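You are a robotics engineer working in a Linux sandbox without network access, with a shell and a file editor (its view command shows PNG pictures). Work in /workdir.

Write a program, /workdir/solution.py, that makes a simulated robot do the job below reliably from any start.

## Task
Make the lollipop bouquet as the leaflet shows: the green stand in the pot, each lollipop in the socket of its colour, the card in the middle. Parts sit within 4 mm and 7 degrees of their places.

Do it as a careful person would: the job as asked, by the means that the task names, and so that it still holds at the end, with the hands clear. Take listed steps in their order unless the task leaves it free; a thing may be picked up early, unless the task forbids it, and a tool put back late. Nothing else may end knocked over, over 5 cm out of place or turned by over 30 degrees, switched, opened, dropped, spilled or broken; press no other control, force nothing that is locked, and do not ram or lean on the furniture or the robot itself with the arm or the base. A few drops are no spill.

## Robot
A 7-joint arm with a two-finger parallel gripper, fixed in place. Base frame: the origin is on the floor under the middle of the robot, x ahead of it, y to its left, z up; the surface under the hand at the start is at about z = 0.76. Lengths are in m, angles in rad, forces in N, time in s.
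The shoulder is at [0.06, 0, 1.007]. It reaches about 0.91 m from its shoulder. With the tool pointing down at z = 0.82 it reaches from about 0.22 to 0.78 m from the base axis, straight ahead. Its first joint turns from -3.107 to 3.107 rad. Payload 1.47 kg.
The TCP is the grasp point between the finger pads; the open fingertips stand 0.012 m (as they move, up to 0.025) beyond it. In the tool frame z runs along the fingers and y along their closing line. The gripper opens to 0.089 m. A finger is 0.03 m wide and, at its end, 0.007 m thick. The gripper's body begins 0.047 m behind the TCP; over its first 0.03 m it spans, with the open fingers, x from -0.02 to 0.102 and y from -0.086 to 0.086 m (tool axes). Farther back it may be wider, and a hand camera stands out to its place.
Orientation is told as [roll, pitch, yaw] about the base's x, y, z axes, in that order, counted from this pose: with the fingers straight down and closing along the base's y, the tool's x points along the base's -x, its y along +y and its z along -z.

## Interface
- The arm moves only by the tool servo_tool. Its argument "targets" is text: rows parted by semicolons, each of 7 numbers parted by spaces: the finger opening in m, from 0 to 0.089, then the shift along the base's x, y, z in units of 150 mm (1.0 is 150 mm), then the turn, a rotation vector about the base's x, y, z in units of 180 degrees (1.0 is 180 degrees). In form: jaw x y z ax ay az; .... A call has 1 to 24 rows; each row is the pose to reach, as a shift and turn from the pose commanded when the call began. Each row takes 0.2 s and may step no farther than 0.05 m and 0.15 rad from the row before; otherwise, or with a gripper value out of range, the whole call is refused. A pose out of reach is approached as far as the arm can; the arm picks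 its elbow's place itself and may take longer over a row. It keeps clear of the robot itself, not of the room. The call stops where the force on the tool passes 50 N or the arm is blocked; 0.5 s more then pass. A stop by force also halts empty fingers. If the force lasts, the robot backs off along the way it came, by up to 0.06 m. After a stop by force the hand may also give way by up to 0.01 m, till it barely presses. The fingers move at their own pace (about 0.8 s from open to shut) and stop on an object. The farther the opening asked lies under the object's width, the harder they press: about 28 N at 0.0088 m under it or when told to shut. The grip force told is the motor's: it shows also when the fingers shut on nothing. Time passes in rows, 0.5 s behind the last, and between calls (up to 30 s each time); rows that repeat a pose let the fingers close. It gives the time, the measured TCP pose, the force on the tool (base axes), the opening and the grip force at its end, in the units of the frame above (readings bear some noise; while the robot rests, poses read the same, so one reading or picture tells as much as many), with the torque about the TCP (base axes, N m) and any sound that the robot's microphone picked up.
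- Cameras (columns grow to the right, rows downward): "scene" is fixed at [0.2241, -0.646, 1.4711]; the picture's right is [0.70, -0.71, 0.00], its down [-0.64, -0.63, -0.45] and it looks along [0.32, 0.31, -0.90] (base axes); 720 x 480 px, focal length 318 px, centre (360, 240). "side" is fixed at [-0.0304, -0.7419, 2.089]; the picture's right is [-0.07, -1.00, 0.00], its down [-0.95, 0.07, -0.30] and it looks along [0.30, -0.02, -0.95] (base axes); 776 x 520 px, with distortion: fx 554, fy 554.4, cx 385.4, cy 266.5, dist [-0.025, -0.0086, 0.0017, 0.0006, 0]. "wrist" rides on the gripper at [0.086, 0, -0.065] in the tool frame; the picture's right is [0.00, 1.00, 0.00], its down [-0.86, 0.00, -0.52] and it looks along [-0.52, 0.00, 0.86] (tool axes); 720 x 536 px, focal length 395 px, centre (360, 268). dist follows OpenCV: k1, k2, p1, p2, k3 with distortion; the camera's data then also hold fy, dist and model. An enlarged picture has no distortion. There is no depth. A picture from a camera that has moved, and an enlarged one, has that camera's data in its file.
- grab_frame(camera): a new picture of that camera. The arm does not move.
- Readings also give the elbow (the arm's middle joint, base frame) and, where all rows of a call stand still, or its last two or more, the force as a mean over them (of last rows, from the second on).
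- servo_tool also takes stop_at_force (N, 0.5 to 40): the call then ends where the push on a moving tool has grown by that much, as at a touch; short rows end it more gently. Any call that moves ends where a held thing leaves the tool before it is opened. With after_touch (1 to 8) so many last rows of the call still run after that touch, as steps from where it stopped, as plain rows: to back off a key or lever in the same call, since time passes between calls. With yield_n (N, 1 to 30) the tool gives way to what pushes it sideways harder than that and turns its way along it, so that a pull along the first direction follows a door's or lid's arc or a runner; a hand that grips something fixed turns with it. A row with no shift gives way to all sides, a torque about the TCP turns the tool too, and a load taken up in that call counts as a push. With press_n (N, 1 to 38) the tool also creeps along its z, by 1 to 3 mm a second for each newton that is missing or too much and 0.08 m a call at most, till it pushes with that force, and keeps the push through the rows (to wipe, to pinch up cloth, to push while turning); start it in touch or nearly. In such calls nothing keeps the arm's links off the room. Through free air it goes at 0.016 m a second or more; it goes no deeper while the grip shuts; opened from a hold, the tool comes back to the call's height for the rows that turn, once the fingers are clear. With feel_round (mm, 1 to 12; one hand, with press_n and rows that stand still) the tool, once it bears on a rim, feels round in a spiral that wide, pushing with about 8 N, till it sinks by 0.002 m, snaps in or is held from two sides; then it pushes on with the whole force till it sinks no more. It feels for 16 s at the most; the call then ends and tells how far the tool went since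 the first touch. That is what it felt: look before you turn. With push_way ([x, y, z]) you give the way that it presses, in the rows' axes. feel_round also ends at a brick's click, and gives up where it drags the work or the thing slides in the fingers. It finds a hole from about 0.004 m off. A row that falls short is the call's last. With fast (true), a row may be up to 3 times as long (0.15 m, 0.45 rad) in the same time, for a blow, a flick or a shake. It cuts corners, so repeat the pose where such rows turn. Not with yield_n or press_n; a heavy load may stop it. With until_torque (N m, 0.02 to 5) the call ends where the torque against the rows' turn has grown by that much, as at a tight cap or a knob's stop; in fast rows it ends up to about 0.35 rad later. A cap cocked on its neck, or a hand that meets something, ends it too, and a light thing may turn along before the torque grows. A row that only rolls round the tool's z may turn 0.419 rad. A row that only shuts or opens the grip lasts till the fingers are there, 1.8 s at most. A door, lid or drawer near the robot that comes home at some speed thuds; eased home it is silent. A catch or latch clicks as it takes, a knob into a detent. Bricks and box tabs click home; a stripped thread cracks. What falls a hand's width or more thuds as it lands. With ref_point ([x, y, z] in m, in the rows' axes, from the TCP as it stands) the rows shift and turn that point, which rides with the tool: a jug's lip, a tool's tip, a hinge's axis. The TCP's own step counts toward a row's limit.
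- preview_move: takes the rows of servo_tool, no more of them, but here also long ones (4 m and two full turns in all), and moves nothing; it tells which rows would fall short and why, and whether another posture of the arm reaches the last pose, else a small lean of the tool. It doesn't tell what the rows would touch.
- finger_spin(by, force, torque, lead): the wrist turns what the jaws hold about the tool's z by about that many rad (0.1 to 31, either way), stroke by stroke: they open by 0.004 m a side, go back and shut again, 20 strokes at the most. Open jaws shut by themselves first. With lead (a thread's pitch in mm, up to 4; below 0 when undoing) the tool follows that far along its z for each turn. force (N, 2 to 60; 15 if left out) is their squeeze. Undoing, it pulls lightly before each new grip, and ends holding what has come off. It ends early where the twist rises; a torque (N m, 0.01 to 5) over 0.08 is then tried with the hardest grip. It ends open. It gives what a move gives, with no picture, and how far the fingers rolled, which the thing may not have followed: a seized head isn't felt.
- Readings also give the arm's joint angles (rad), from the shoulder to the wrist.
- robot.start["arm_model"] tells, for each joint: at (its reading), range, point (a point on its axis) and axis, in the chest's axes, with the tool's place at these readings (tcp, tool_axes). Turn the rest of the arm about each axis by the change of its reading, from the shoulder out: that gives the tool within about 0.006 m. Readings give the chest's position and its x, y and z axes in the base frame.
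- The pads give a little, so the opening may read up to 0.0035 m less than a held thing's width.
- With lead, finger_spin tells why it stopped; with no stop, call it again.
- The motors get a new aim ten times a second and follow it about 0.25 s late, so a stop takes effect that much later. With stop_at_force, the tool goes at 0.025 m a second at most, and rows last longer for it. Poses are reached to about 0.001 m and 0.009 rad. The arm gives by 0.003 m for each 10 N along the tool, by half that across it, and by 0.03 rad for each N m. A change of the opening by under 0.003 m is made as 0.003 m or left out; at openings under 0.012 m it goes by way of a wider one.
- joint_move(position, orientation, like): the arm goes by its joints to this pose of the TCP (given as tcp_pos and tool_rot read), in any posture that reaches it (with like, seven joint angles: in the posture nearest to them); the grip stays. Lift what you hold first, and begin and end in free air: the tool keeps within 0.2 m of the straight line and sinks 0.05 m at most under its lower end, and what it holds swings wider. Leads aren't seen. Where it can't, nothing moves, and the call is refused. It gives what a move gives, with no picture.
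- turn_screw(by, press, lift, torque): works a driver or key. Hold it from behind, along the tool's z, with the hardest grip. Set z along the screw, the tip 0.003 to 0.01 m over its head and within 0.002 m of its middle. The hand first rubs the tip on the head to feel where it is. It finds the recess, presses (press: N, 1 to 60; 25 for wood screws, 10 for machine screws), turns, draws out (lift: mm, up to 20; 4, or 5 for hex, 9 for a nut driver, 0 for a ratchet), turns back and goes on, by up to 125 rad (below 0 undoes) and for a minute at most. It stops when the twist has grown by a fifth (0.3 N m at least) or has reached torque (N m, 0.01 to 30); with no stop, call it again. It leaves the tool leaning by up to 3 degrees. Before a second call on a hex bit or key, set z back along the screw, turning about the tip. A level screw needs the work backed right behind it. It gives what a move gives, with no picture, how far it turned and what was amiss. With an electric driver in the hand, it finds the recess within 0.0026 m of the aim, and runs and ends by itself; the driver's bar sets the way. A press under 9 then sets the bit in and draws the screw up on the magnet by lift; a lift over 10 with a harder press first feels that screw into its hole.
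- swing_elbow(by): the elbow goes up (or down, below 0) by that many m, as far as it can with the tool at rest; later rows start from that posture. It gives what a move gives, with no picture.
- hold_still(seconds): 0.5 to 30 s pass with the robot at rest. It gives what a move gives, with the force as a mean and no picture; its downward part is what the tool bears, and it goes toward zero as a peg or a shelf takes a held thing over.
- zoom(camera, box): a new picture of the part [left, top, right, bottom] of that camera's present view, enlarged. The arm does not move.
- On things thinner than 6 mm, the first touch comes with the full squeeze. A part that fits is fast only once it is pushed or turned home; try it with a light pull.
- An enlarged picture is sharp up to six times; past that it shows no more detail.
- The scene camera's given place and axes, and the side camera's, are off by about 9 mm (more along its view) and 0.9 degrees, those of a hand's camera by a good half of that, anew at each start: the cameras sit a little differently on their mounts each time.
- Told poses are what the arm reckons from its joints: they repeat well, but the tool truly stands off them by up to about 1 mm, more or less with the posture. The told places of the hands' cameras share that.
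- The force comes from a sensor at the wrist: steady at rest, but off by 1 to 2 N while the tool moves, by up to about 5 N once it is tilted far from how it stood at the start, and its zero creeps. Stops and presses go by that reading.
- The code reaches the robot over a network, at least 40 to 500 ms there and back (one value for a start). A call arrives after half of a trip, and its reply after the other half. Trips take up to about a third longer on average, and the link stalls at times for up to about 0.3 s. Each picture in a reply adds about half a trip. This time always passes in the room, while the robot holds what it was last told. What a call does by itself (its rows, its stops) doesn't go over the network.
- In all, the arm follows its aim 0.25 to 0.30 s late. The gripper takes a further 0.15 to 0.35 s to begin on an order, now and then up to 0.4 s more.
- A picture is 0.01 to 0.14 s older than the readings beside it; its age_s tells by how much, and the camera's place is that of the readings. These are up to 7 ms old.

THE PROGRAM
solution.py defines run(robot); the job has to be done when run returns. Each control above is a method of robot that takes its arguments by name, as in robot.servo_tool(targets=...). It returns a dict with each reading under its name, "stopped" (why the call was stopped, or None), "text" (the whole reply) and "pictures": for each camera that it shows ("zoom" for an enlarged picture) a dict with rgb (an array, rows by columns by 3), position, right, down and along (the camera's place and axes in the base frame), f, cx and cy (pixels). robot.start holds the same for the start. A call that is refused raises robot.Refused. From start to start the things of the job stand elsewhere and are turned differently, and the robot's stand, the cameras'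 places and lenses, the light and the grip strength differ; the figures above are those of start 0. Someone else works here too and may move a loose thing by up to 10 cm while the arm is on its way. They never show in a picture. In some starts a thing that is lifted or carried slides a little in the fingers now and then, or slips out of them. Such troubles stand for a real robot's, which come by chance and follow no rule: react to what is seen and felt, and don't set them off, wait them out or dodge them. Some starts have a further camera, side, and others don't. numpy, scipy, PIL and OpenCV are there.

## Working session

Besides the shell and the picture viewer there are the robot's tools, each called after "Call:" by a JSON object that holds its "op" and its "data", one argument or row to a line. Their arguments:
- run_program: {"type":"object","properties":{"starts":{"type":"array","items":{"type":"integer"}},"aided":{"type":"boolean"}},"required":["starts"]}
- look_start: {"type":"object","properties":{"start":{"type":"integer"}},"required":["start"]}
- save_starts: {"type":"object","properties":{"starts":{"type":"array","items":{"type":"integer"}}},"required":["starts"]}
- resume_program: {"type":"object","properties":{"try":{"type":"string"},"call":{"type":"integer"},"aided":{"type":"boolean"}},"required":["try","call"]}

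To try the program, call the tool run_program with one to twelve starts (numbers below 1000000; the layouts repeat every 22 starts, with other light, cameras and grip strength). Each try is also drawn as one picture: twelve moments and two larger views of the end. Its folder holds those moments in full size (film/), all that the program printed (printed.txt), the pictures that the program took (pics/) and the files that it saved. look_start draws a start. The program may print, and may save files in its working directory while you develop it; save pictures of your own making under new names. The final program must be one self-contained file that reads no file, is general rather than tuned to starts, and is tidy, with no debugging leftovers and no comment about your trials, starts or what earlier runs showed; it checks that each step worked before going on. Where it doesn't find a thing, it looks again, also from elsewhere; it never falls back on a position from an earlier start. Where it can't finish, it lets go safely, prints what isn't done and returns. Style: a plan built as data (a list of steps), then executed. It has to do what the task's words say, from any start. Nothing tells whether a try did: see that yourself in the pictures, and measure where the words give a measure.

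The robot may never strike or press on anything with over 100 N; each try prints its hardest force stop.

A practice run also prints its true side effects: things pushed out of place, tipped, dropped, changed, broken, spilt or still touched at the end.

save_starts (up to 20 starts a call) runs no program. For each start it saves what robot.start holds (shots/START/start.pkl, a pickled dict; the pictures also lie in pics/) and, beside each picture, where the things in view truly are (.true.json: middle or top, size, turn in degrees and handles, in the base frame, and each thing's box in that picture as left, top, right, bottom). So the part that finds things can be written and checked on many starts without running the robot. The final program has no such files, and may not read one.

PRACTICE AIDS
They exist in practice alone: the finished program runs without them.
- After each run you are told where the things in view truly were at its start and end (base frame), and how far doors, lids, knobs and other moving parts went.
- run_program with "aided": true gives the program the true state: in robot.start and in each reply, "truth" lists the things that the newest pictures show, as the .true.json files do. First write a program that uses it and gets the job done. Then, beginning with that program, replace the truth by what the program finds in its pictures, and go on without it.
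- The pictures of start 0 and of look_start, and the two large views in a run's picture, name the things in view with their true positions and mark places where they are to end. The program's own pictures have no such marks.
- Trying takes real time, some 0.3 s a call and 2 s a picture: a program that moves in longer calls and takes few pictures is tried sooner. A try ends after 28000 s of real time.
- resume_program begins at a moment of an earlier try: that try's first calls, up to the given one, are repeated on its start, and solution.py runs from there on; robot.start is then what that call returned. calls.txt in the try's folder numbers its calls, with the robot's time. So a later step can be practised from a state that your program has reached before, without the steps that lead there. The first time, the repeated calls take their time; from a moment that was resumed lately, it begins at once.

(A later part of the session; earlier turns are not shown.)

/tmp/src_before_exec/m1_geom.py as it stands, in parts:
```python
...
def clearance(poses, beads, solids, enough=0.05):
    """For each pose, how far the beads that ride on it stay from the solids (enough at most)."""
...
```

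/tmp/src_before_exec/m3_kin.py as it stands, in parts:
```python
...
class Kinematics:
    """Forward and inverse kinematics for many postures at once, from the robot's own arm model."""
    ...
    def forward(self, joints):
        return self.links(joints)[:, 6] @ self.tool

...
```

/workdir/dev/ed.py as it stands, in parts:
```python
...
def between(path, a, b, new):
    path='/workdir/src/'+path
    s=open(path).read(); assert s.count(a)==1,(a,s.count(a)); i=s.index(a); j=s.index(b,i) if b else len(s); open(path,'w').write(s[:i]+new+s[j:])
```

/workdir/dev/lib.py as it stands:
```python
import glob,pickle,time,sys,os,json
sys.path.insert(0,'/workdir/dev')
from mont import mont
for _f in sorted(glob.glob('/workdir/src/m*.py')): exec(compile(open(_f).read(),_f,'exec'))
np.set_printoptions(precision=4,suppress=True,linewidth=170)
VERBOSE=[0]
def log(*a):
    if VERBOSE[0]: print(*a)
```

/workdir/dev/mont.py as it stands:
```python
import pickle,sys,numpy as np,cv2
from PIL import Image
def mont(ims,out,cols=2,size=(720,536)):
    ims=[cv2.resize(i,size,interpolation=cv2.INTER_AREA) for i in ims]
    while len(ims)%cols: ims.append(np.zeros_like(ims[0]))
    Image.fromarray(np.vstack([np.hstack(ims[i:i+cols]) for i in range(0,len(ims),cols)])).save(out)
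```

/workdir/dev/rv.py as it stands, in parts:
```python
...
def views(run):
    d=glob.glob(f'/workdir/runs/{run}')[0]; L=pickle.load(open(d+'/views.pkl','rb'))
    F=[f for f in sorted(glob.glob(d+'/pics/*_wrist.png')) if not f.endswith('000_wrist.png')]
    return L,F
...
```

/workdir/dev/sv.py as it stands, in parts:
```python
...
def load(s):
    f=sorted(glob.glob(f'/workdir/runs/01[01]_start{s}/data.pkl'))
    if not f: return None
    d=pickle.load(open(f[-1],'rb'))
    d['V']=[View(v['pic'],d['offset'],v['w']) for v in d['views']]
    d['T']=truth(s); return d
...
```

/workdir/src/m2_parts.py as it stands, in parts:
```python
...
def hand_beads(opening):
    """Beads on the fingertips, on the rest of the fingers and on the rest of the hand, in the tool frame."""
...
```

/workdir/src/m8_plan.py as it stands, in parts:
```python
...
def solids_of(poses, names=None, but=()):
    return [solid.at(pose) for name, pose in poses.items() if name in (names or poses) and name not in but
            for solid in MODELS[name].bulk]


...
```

```bash
cd /workdir; python3 dev/sum.py '017*'
```

```text
017_start10  | yellow>board h0 0.63/2.52 ok moved:yellow,4.8 | stand>pot h1 1.86/3.71 ok | yellow>stand h0 1.64/3.59 ok | blue>stand h0 2.0/3.54 ok | orange>stand h0 0.47/2.36 ok | purple>stand h0 2.0/3.89 ok | red>board h0 0.23/2.16 ok | red>stand h0 2.0/3.83 ok | card>stand h1 1.39/2.63 refit:stand,0.0,1 refit:stand,0.89,18 ok | turn -36.5
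017_start11  | stand>pot h1 2.0/3.95 ok | red>stand h0 1.16/3.09 ok | orange>stand h0 1.64/3.45 turned6.0 ok | purple>stand h0 1.22/3.03 ok | yellow>board h1 -0.11/1.85 ok | blue>stand h0 -0.15/1.76 turned4.5 ok | yellow>stand h0 2.0/3.8 ok | card>stand h1 1.92/3.07 turned5.2 refit:stand,0.89,14 ok | turn -34.9
017_start22  | stand>pot h1 1.9/3.81 ok | red>stand h0 1.95/3.86 ok | orange>stand h0 1.45/3.19 turned6.4 ok | purple>stand h0 1.93/3.83 ok | yellow>board h0 1.07/2.92 moved:yellow,4.7 ok | blue>board h0 2.0/3.91 ok | yellow>stand h0 1.69/3.43 ok | blue>stand h0 1.64/2.62 ok | card>stand h1 1.92/3.03 ok ?orange ?orange ?orange !the orange was not found ?orange ?orange !the orange was not found !no grasp was found ?orange ?orange !the orange was not found ?orange ?orange
017_start28  | stand>pot h1 2.0/3.8 ok | red>stand h0 0.46/2.29 refit:stand,0.0,1 refit:stand,0.0,1 ok | purple>stand h0 1.16/2.99 ok | yellow>board h1 -0.3/1.56 ok | orange>stand h0 -0.5/1.27 ok | yellow>stand h0 2.0/3.74 ok !no grasp was found !no grasp was found !no grasp was found !no grasp was found !no grasp was found !no grasp was found
017_start44  | stand>pot h1 1.9/3.81 ok | red>stand h0 1.78/3.69 ok | orange>stand h0 1.46/3.19 ok | purple>stand h0 1.93/3.83 ok | yellow>board h0 2.0/3.82 ok | blue>board h0 2.0/3.91 SLIP@270.1 !a move was stopped ?red ?purple ?purple !the purple was not found | yellow>stand h0 1.81/3.67 ok | blue>stand h0 1.64/2.58 turned4.5 !the blue cannot be brought to its place as it is held ok ?yellow | blue>stand h0 2.0/2.84 SLIP@505.1 !a move was stopped ?yellow | blue>board h0 -0.36/1.61 ok | blue>stand h0 1.8/3.18 ok | card>stand h1 1.92/3.22 ok | turn -37.0 refit:card,0.59,74
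017_start7  | stand>pot h1 1.8/3.63 turned9.5 !the stand cannot be brought to its place as it is held ok | stand>pot h1 1.8/3.6 turned9.5 !the stand cannot be brought to its place as it is held ok | stand>pot h1 1.89/3.54 ok | red>stand h0 1.86/3.75 ok | yellow>stand h0 1.57/3.1 ok | blue>stand h0 0.95/2.8 refit:stand,0.86,20 ok | orange>stand h0 1.65/3.43 ok | purple>stand h0 1.56/3.44 ok | card>stand h1 1.46/2.24 refit:stand,0.97,1 ok | turn 17.2
017_start8  | stand>pot h1 2.0/3.76 ok | blue>stand h0 1.71/3.56 ok | purple>stand h0 0.72/2.6 ok | red>board h0 1.41/3.32 ok | yellow>stand h1 -0.16/1.32 ok | orange>board h0 1.46/3.14 ok | red>stand h0 1.99/3.86 ok | orange>stand h0 1.85/3.25 ok | card>stand h1 1.92/3.07 SHORT31.6 ok | turn -30.9
017_start9  | stand>pot h1 1.9/3.87 ok | red>stand h0 1.39/3.17 ok | yellow>board h0 -0.83/1.11 ok | blue>board h1 -0.81/1.13 refit:blue,0.97,18 ok | orange>stand h0 -0.53/1.33 refit:stand,0.06,99 ?stand ?stand !the stand was not found ok ?stand ?stand !the stand was not found ?stand ?stand !the stand was not found ?stand ?stand !the stand was not found ?stand ?stand
```

```bash
cd /workdir; f(){ grep -v '^jump off by 0.0\|^  find\|^  guesses\|^  File\|^    [~^a-z]\|^$\|^Trace\|^During' runs/$1/log.txt | cut -c1-145; }; f 017_start9 | awk '/== carry yellow/{n++} n==1' | head -75 | grep -v 'refit\|held'; ls runs/017_start9/film
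```

```text
== carry yellow board 0 0.038 -0.83 1.11
    . 125.6 [442.4 190.6 994.5] 0.038 0.1 [-0.6  0.  -0.2]  
    . 126.7 [416.  179.5 995. ] 0.038 0.1 [-0.6  0.   0. ]  
    . 128.9 [364.  211.3 937.7] 0.038 0.1 [-0.3 -0.2 -0.2]  
    . 131.2 [311.8 244.  881.6] 0.038 0.0 [-0.1  0.2 -0.1]  
    . 132.2 [332.3 260.  882. ] 0.038 0.0 [-0.2  0.  -0.1]  
  picture 22
    . 135.5 [331.9 258.9 836.7] 0.038 0.0 [ 0.   0.1 -0.2]  
  picture 23
    . 137.3 [332.1 259.2 838.1] 0.038 0.0 [ 0.   0.1 -0.2]  
    . 140.9 [331.9 259.4 801.7] 0.038 0.0 [0.  0.1 0. ]  
  picture 24
    . 143.0 [332.  259.5 801.8] 0.0289 23.1 [0.1 0.4 0. ]  
    . 147.2 [331.8 259.1 882.2] 0.0289 22.4 [ 0.1  0.3 -0.4]  
  picture 25
    . 149.2 [ 332.2  258.7 1002.7] 0.0289 23.4 [-0.1  0.2 -0.2]  
    . 151.7 [621.3  97.9 993.7] 0.0289 22.8 [ 0.3 -0.1 -0.1]  
    . 153.8 [622.2  96.6 873.8] 0.0289 23.2 [-0.1  0.1  0. ]  
  picture 26
    . 158.0 [622.3  97.7 809.6] 0.0289 22.6 [0.3 0.1 0.1]  
    . 159.8 [622.9  98.3 803.6] 0.0289 22.6 [0.1 0.7 0.8]  
push yellow short -1.2 [0.1 0.7 0.8]
    . 161.2 [622.8  98.  802.5] 0.0376 0.1 [0.2 0.2 0.3]  
    . 164.6 [620.8  95.5 862.7] 0.0376 0.0 [0.3 0.1 0.1]  
  picture 27
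  seat yellow [  26.4 -180.1   54.5] [46.4 80.6  0.2]
plan blue 1 None
== carry blue board 1 0.014 -0.81 1.13
    . 168.4 [620.7  95.6 862.7] 0.0137 0.1 [0.2 0.4 0.2]  
    . 170.6 [521.3 422.3 893.9] 0.0137 0.0 [1.1 0.6 1.5]  
  picture 28
    . 173.8 [521.8 421.5 850.5] 0.0137 0.0 [0.7 1.  1.7]  
  picture 29
    . 175.5 [521.6 421.5 849.3] 0.0137 0.1 [1.4 0.7 1.7]  
    . 178.9 [521.8 421.9 813.2] 0.0137 0.2 [1.1 1.1 1.4]  
  picture 30
    . 181.0 [521.8 421.9 813.2] 0.0046 22.4 [1.  1.1 1.4]  
    . 185.2 [522.  422.2 893.7] 0.0046 21.9 [0.9 0.8 1.1]  
  picture 31
    . 186.8 [521.7 422.  918.6] 0.0046 22.1 [1.  0.9 1. ]  
    . 189.5 [508.6  42.  895.6] 0.0046 22.3 [0.8 0.3 0. ]  
    . 191.3 [508.1  41.4 870.8] 0.0046 22.1 [0.4 0.2 0. ]  
  picture 32
    . 195.7 [507.9  47.7 804.2] 0.0046 22.2 [0.4 0.2 0.2]  
    . 197.5 [508.5  47.2 799.7] 0.0046 22.0 [-0.5  0.2  4.3]  
push blue short -0.2 [-0.5  0.2  4.3]
    . 199.3 [508.4  47.3 799.7] 0.0141 0.1 [0.5 0.3 0.5]  
    . 202.7 [507.7  37.2 857.3] 0.0141 0.2 [0.5 0.5 0.4]  
  picture 33
  seat blue [-120.4  -90.1  121.6] [ 3.  77.3 -1. ]
plan orange 1 1.33
== carry orange stand 0 0.046 -0.53 1.33
    . 205.7 [507.8  37.8 857. ] 0.046 0.1 [0.4 0.2 0.6]  
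    . 207.1 [447.3  33.2 937.7] 0.046 0.0 [0.5 0.3 0.6]  
    . 208.6 [324.8 179.2 963.5] 0.046 0.0 [0.9 0.5 1.3]  
    . 209.9 [369.9 203.7 883.1] 0.046 0.1 [1.3 0.7 1. ]  
  picture 34
    . 213.2 [367.8 202.6 838. ] 0.046 0.1 [1.  0.8 1.3]  
  picture 35
    . 214.9 [369.3 202.6 838.2] 0.046 0.0 [1.2 0.9 0.8]  
    . 218.4 [368.6 203.7 802.5] 0.046 0.0 [0.7 0.9 1.4]  
00_0s.png
01_27s.png
02_56s.png
03_80s.png
04_108s.png
05_136s.png
06_168s.png
07_213s.png
08_266s.png
09_331s.png
10_410s.png
11_499s.png
```

View /workdir/runs/017_start9/film.png

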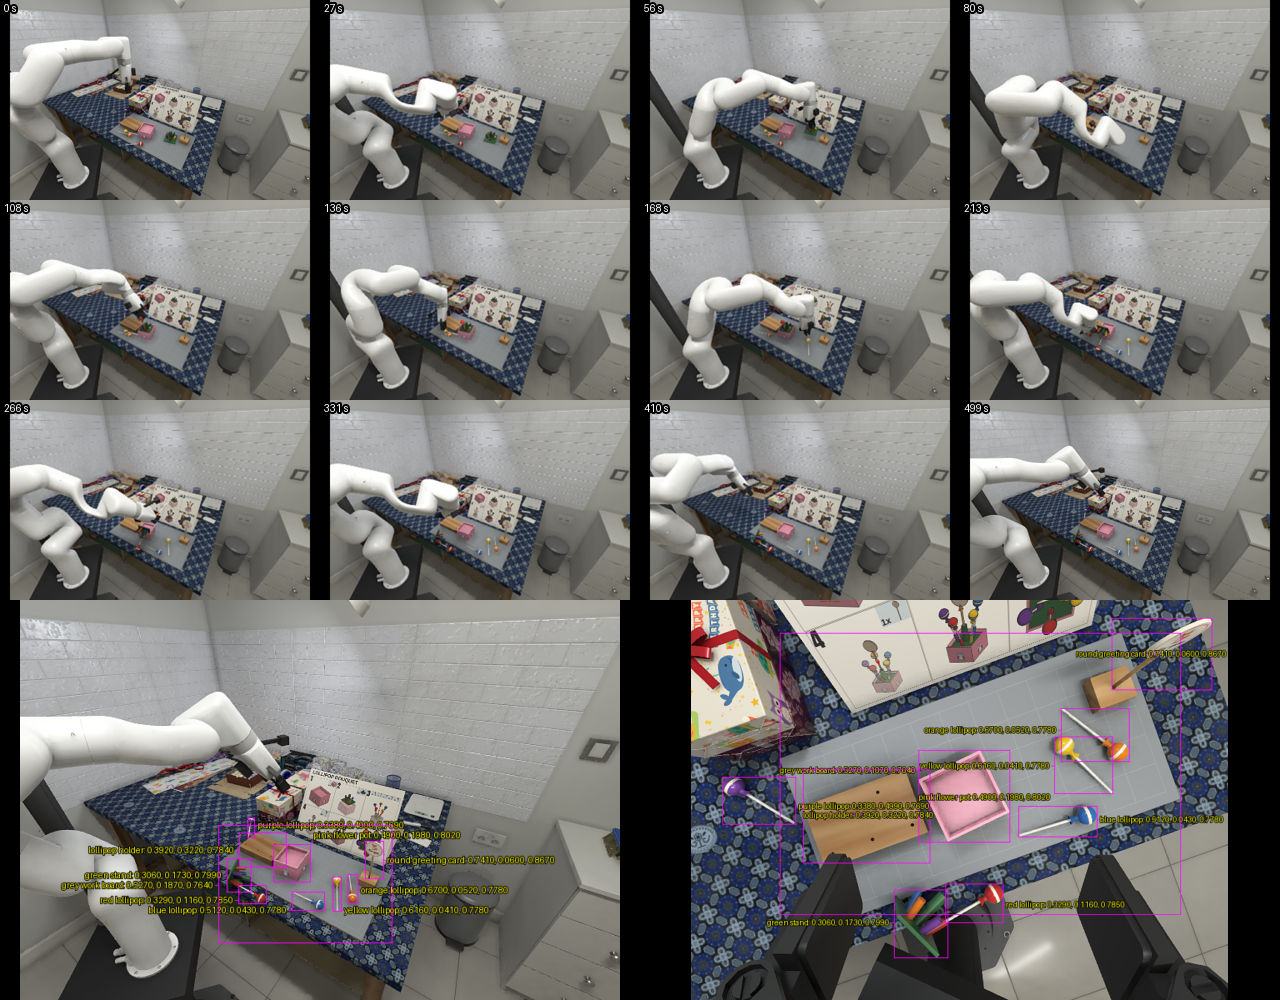

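```bash
cd /workdir; f(){ grep -v '^jump off by 0.0\|^  find\|^  guesses\|^  File\|^    [~^a-z]\|^$\|^Trace\|^During' runs/$1/log.txt | cut -c1-145; }; f 017_start9 | awk '/ 218.4 /{n++} n==1' | head -22; rm -f pics/a.png; python3 dev/rv.py 017_start9 27 28 32 33 34 35 36 37 38 o
```

```text
    . 218.4 [368.6 203.7 802.5] 0.046 0.0 [0.7 0.9 1.4]  
  picture 36
  refit orange 0.85 116 [-0.1 -0.  -0.1] [-0.  -0.1 -0. ]
    . 220.3 [368.5 203.7 802.7] 0.03 23.8 [0.8 1.  1.4]  
    . 224.6 [369.1 203.5 883. ] 0.03 23.3 [0.9 0.8 1. ]  
  picture 37
  held orange 0.84 112 at [-8.2 -0.1 19.1] tip [ 78.  -47.1  73. ] turn [ 0.3  0.3 -0.2]
    . 227.3 [419.5 260.4 944.9] 0.03 24.0 [0.  0.5 0. ]  
    . 229.5 [ 469.3  317.9 1006.8] 0.03 23.8 [-1.1  0.7  0.2]  
  picture 38
  held orange 0.75 226 at [-8.  -0.1 18.9] tip [ 78.1 -47.1  73. ] turn [ 0.  -0.1 -0.1]
  refit stand 0.06 99 [ 8.2 -0.8  2.1] [-0.  -0.  -0.6]
    . 232.1 [ 365.5  331.2 1018.9] 0.03 23.9 [-0.5 -0.2  0.3]  
    . 233.8 [ 261.9  344.  1030.3] 0.03 24.4 [-0.2  0.   0.6]  
    . 235.6 [ 158.1  357.  1042.6] 0.03 23.7 [-0.2 -0.2  0.4]  
  picture 39
    . 238.0 [ 251.2  383.9 1057. ] 0.03 24.6 [-0.4 -0.1  0.1]  
    . 240.0 [ 343.3  410.2 1071.2] 0.03 23.8 [0.2 0.  0.5]  
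  picture 40
    . 243.0 [ 520.   230.5 1073.1] 0.03 23.7 [0.4 0.3 0.6]  
  picture 41
    . 245.0 [ 583.4  154.9 1070.6] 0.03 24.1 [0.1 0.1 0.1]  
```

View /workdir/pics/a.png

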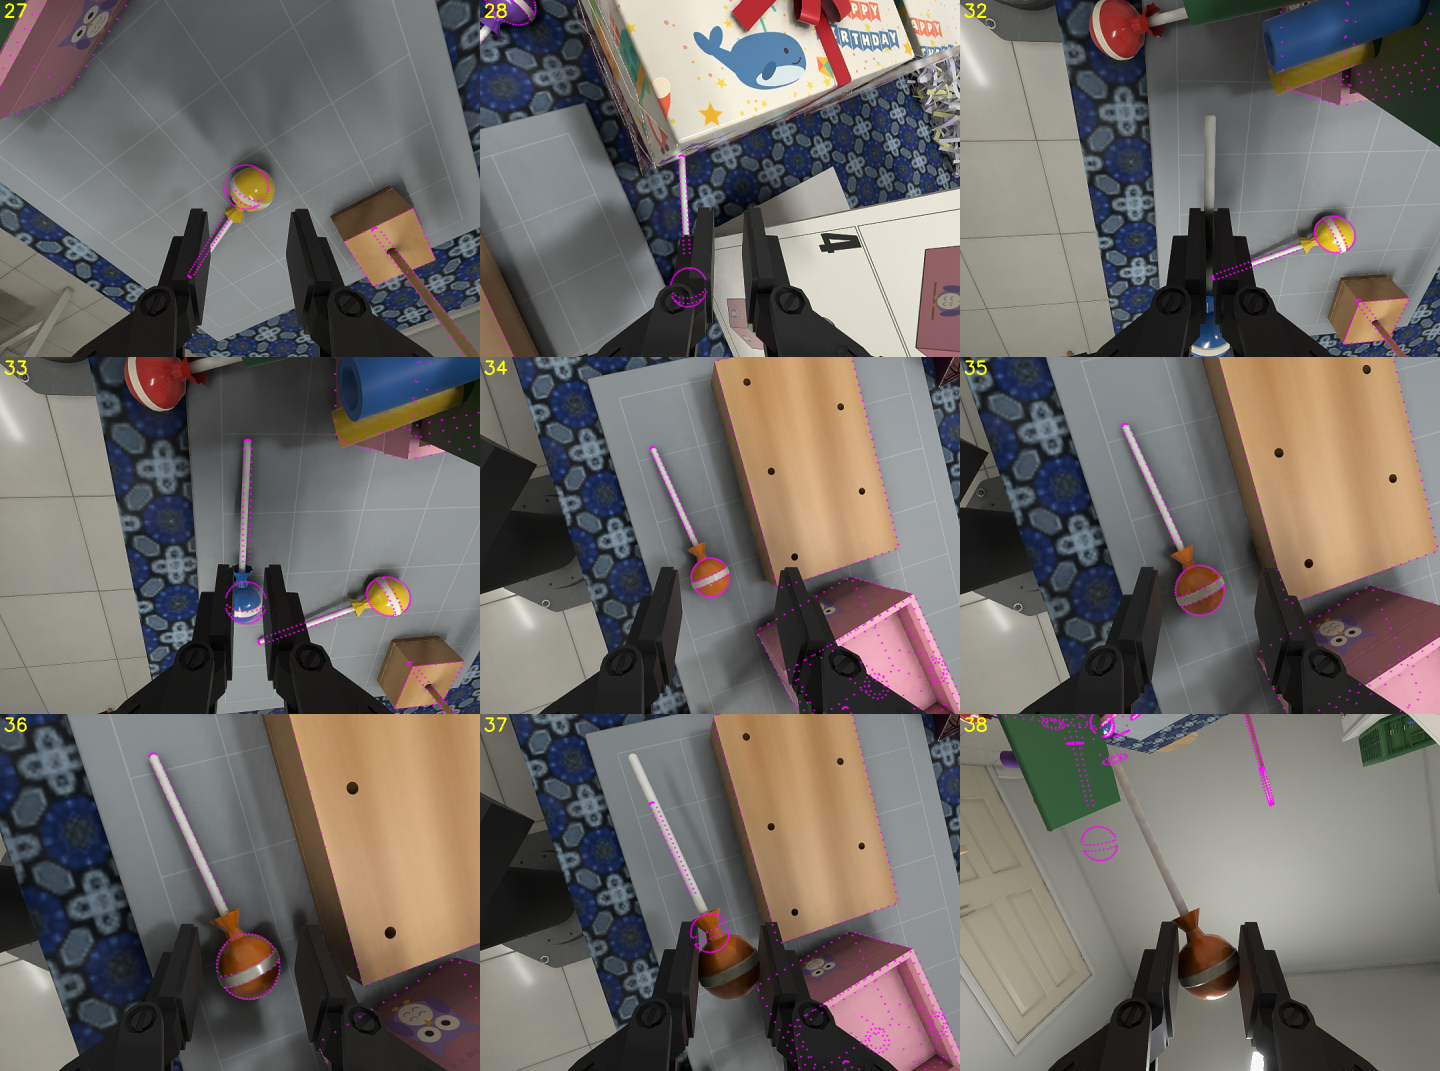

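```bash
cd /workdir; python3 - <<'EOF'
import sys; sys.path.insert(0,'dev')
from mont import mont
from PIL import Image
import numpy as np
ims=[np.array(Image.open(f'runs/017_start9/film/{n}.png').convert('RGB')) for n in ('05_136s','06_168s','07_213s','08_266s')]
print(ims[0].shape)
h,w=ims[0].shape[:2]
mont([i[int(h*.4):int(h*.85),int(w*.28):int(w*.73)] for i in ims],'/workdir/pics/b.png',2,(600,400))
EOF
```

```text
(400, 640, 3)
```

```bash
cd /workdir; grep -n 'joint_move' runs/017_start9/calls.txt | awk -F: '$1>85 && $1<112' | cut -c1-260; cat > /tmp/t2.py <<'EOF'
import sys; sys.path.insert(0,'/workdir/dev')
from rv import *
run='017_start9'; L,F=views(run)
kin=Kinematics(pickle.load(open('/workdir/shots/9/start.pkl','rb')))
for a,b,w in ((27,28,0.014),(31,32,0.005)):
    P=L[a]['poses']; S=solids_of(P,['stand','red','pot'])
    path=np.linspace(L[a]['joints'],L[b]['joints'],13); T=kin.forward(path)
    print(L[a]['joints'],L[b]['joints'])
    print((T[:,:3,3]*1e3).round().T)
    print('hand',(clearance(T,np.vstack(hand_beads(w)),S,.2)*1e3).round(), 'arm',(kin.clearance(path,S)*1e3).round())
    T2=between(T[0],T[-1],.035,9); print('straight',(clearance(T2,np.vstack(hand_beads(w)),S,.2)*1e3).round())
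print(P['red'][:3,3],P['stand'][:3,3])
EOF
python3 /tmp/t2.py
```

```text
88:88 170.6 s joint_move
98:98 186.8 s joint_move
99:99 189.5 s joint_move
100:100 191.3 s joint_move
108:108 207.1 s joint_move
109:109 208.6 s joint_move
110:110 209.9 s joint_move
[ 0.119  0.407  0.044  1.829  0.023  0.86  -1.613] [ 0.375  0.391  0.286  1.951  1.058  0.525 -2.314]
[[621. 618. 613. 608. 601. 594. 586. 577. 567. 557. 546. 534. 522.]
 [ 96. 131. 164. 197. 228. 258. 286. 313. 338. 361. 383. 403. 422.]
 [862. 862. 864. 866. 868. 872. 875. 879. 882. 886. 889. 892. 894.]]
hand [73. 64. 42. 24. 25. 31. 40. 48. 63. 71. 80. 89. 97.] arm [50. 50. 50. 50. 50. 50. 50. 50. 50. 50. 50. 50. 50.]
straight [73. 62. 36. 17. 14. 19. 38. 51. 67. 84. 97.]
[ 0.354  0.398  0.307  1.946  1.042  0.529 -2.314] [ 0.063  0.065 -0.033  2.267  0.223  0.817 -2.508]
[[522. 530. 537. 542. 546. 548. 548. 546. 543. 537. 529. 520. 508.]
 [423. 394. 364. 333. 301. 269. 237. 204. 171. 138. 105.  73.  41.]
 [893. 891. 889. 886. 884. 882. 879. 877. 876. 874. 873. 871. 871.]]
hand [97. 83. 65. 49. 31.  8.  7. -1.  1. -5. -9. -2. 28.] arm [50. 50. 50. 50. 50. 49. 43. 42. 47. 50. 50. 50. 50.]
straight [ 97.  80.  61.  38.  24.   1.  -8.  -9.   1. -10.   2.  28.]
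[0.4677 0.1521 0.9348] [0.4977 0.1969 0.8194]
```

```bash
cd /workdir; grep -v '^jump\|^    \.' runs/017_start22/log.txt | awk '/== carry card/{n++} n==1' | grep -A40 'seat card' | grep 'picture\|orange\|guess' | head -24 | cut -c1-100 | paste -sd'|'; grep -v '^jump\|^    \.' runs/017_start44/log.txt | grep -B5 'None$' | grep -v 'picture' | head -40 | cut -c1-100 | paste -sd'|'; n=$(grep -v '^jump\|^    \.' runs/017_start22/log.txt | awk '/== carry card/{n++} n==1' | grep -A40 'seat card' | grep picture | head -1 | awk '{print $2}'); rm -f pics/a.png; python3 dev/rv.py 017_start22 $n $((n+1)) $((n+2)) $((n+5)) o
```

```text
  picture 73|  picture 74|  picture 75|  find orange 0.79 173 0.19|  find orange 0.79 175 0.18|  guesses [0.19, 0.19, 0.08, 0.07, 0.04, 0.04]|found orange None|  picture 76|  picture 77|  picture 78|  picture 79|  picture 80|  picture 81|  find orange 0.77 161 0.27|  guesses [0.2, 0.1, 0.1, 0.09, 0.08, 0.07]|found orange None|  picture 82|  picture 83|<run_path>.Lost: the orange was not found|  picture 89|  picture 90|  picture 91|  picture 92|  picture 93
  seat red [0.2 0.  0.3] [-0.2 -0.   0. ]|    track 0.74 0.8 94 94 1.6|  refit red 0.74 94 [-0.6 -2.5 -0.1] [-1.6  0.4  0. ]|  seat red [ 0.2 -0.  -0.1] [-0.1 -0.  -0. ]|plan yellow 0 None|--|  seat purple [-0.3  0.1  0.3] [-0.2  0.3  0.3]|    track 0.85 0.86 94 94 0.3|  refit purple 0.85 94 [-0.2  2.3  0.4] [1.7 0.1 0. ]|  seat purple [-0.5  0.1  0.4] [-0.1  0.3  0.4]|plan yellow 1 None|--|  find red 0.61 323 0.81|  find red 0.56 367 0.78|  guesses [0.28, 0.28, 0.08, 0.07, 0.07, 0.07]|  find red 0.35 105 0.55|  find red 0.32 70 0.59|found red None|--|  find orange 0.67 241 0.64|found orange [ -2.2 100.9 164.8]|  find purple 0.6 318 0.76|  find purple 0.6 322 0.77|  guesses [0.12, 0.11, 0.07, 0.06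, 0.06, 0.06]|found purple None|--|  find red 0.67 195 0.84|found red [ 32.5  -2.9 164.4]|  find purple 0.6 249 0.89|  guesses [0.19, 0.17, 0.11, 0.1, 0.08, 0.08]|found purple None|--|  find red 0.62 272 0.82|found red [ 31.6  -3.3 164.5]|  find yellow 0.58 281 0.79|  find yellow 0.58 282 0.83|  guesses [0.12, 0.12, 0.11, 0.09, 0.09, 0.04]|found yellow None|--|  find red 0.63 314 0.78
```

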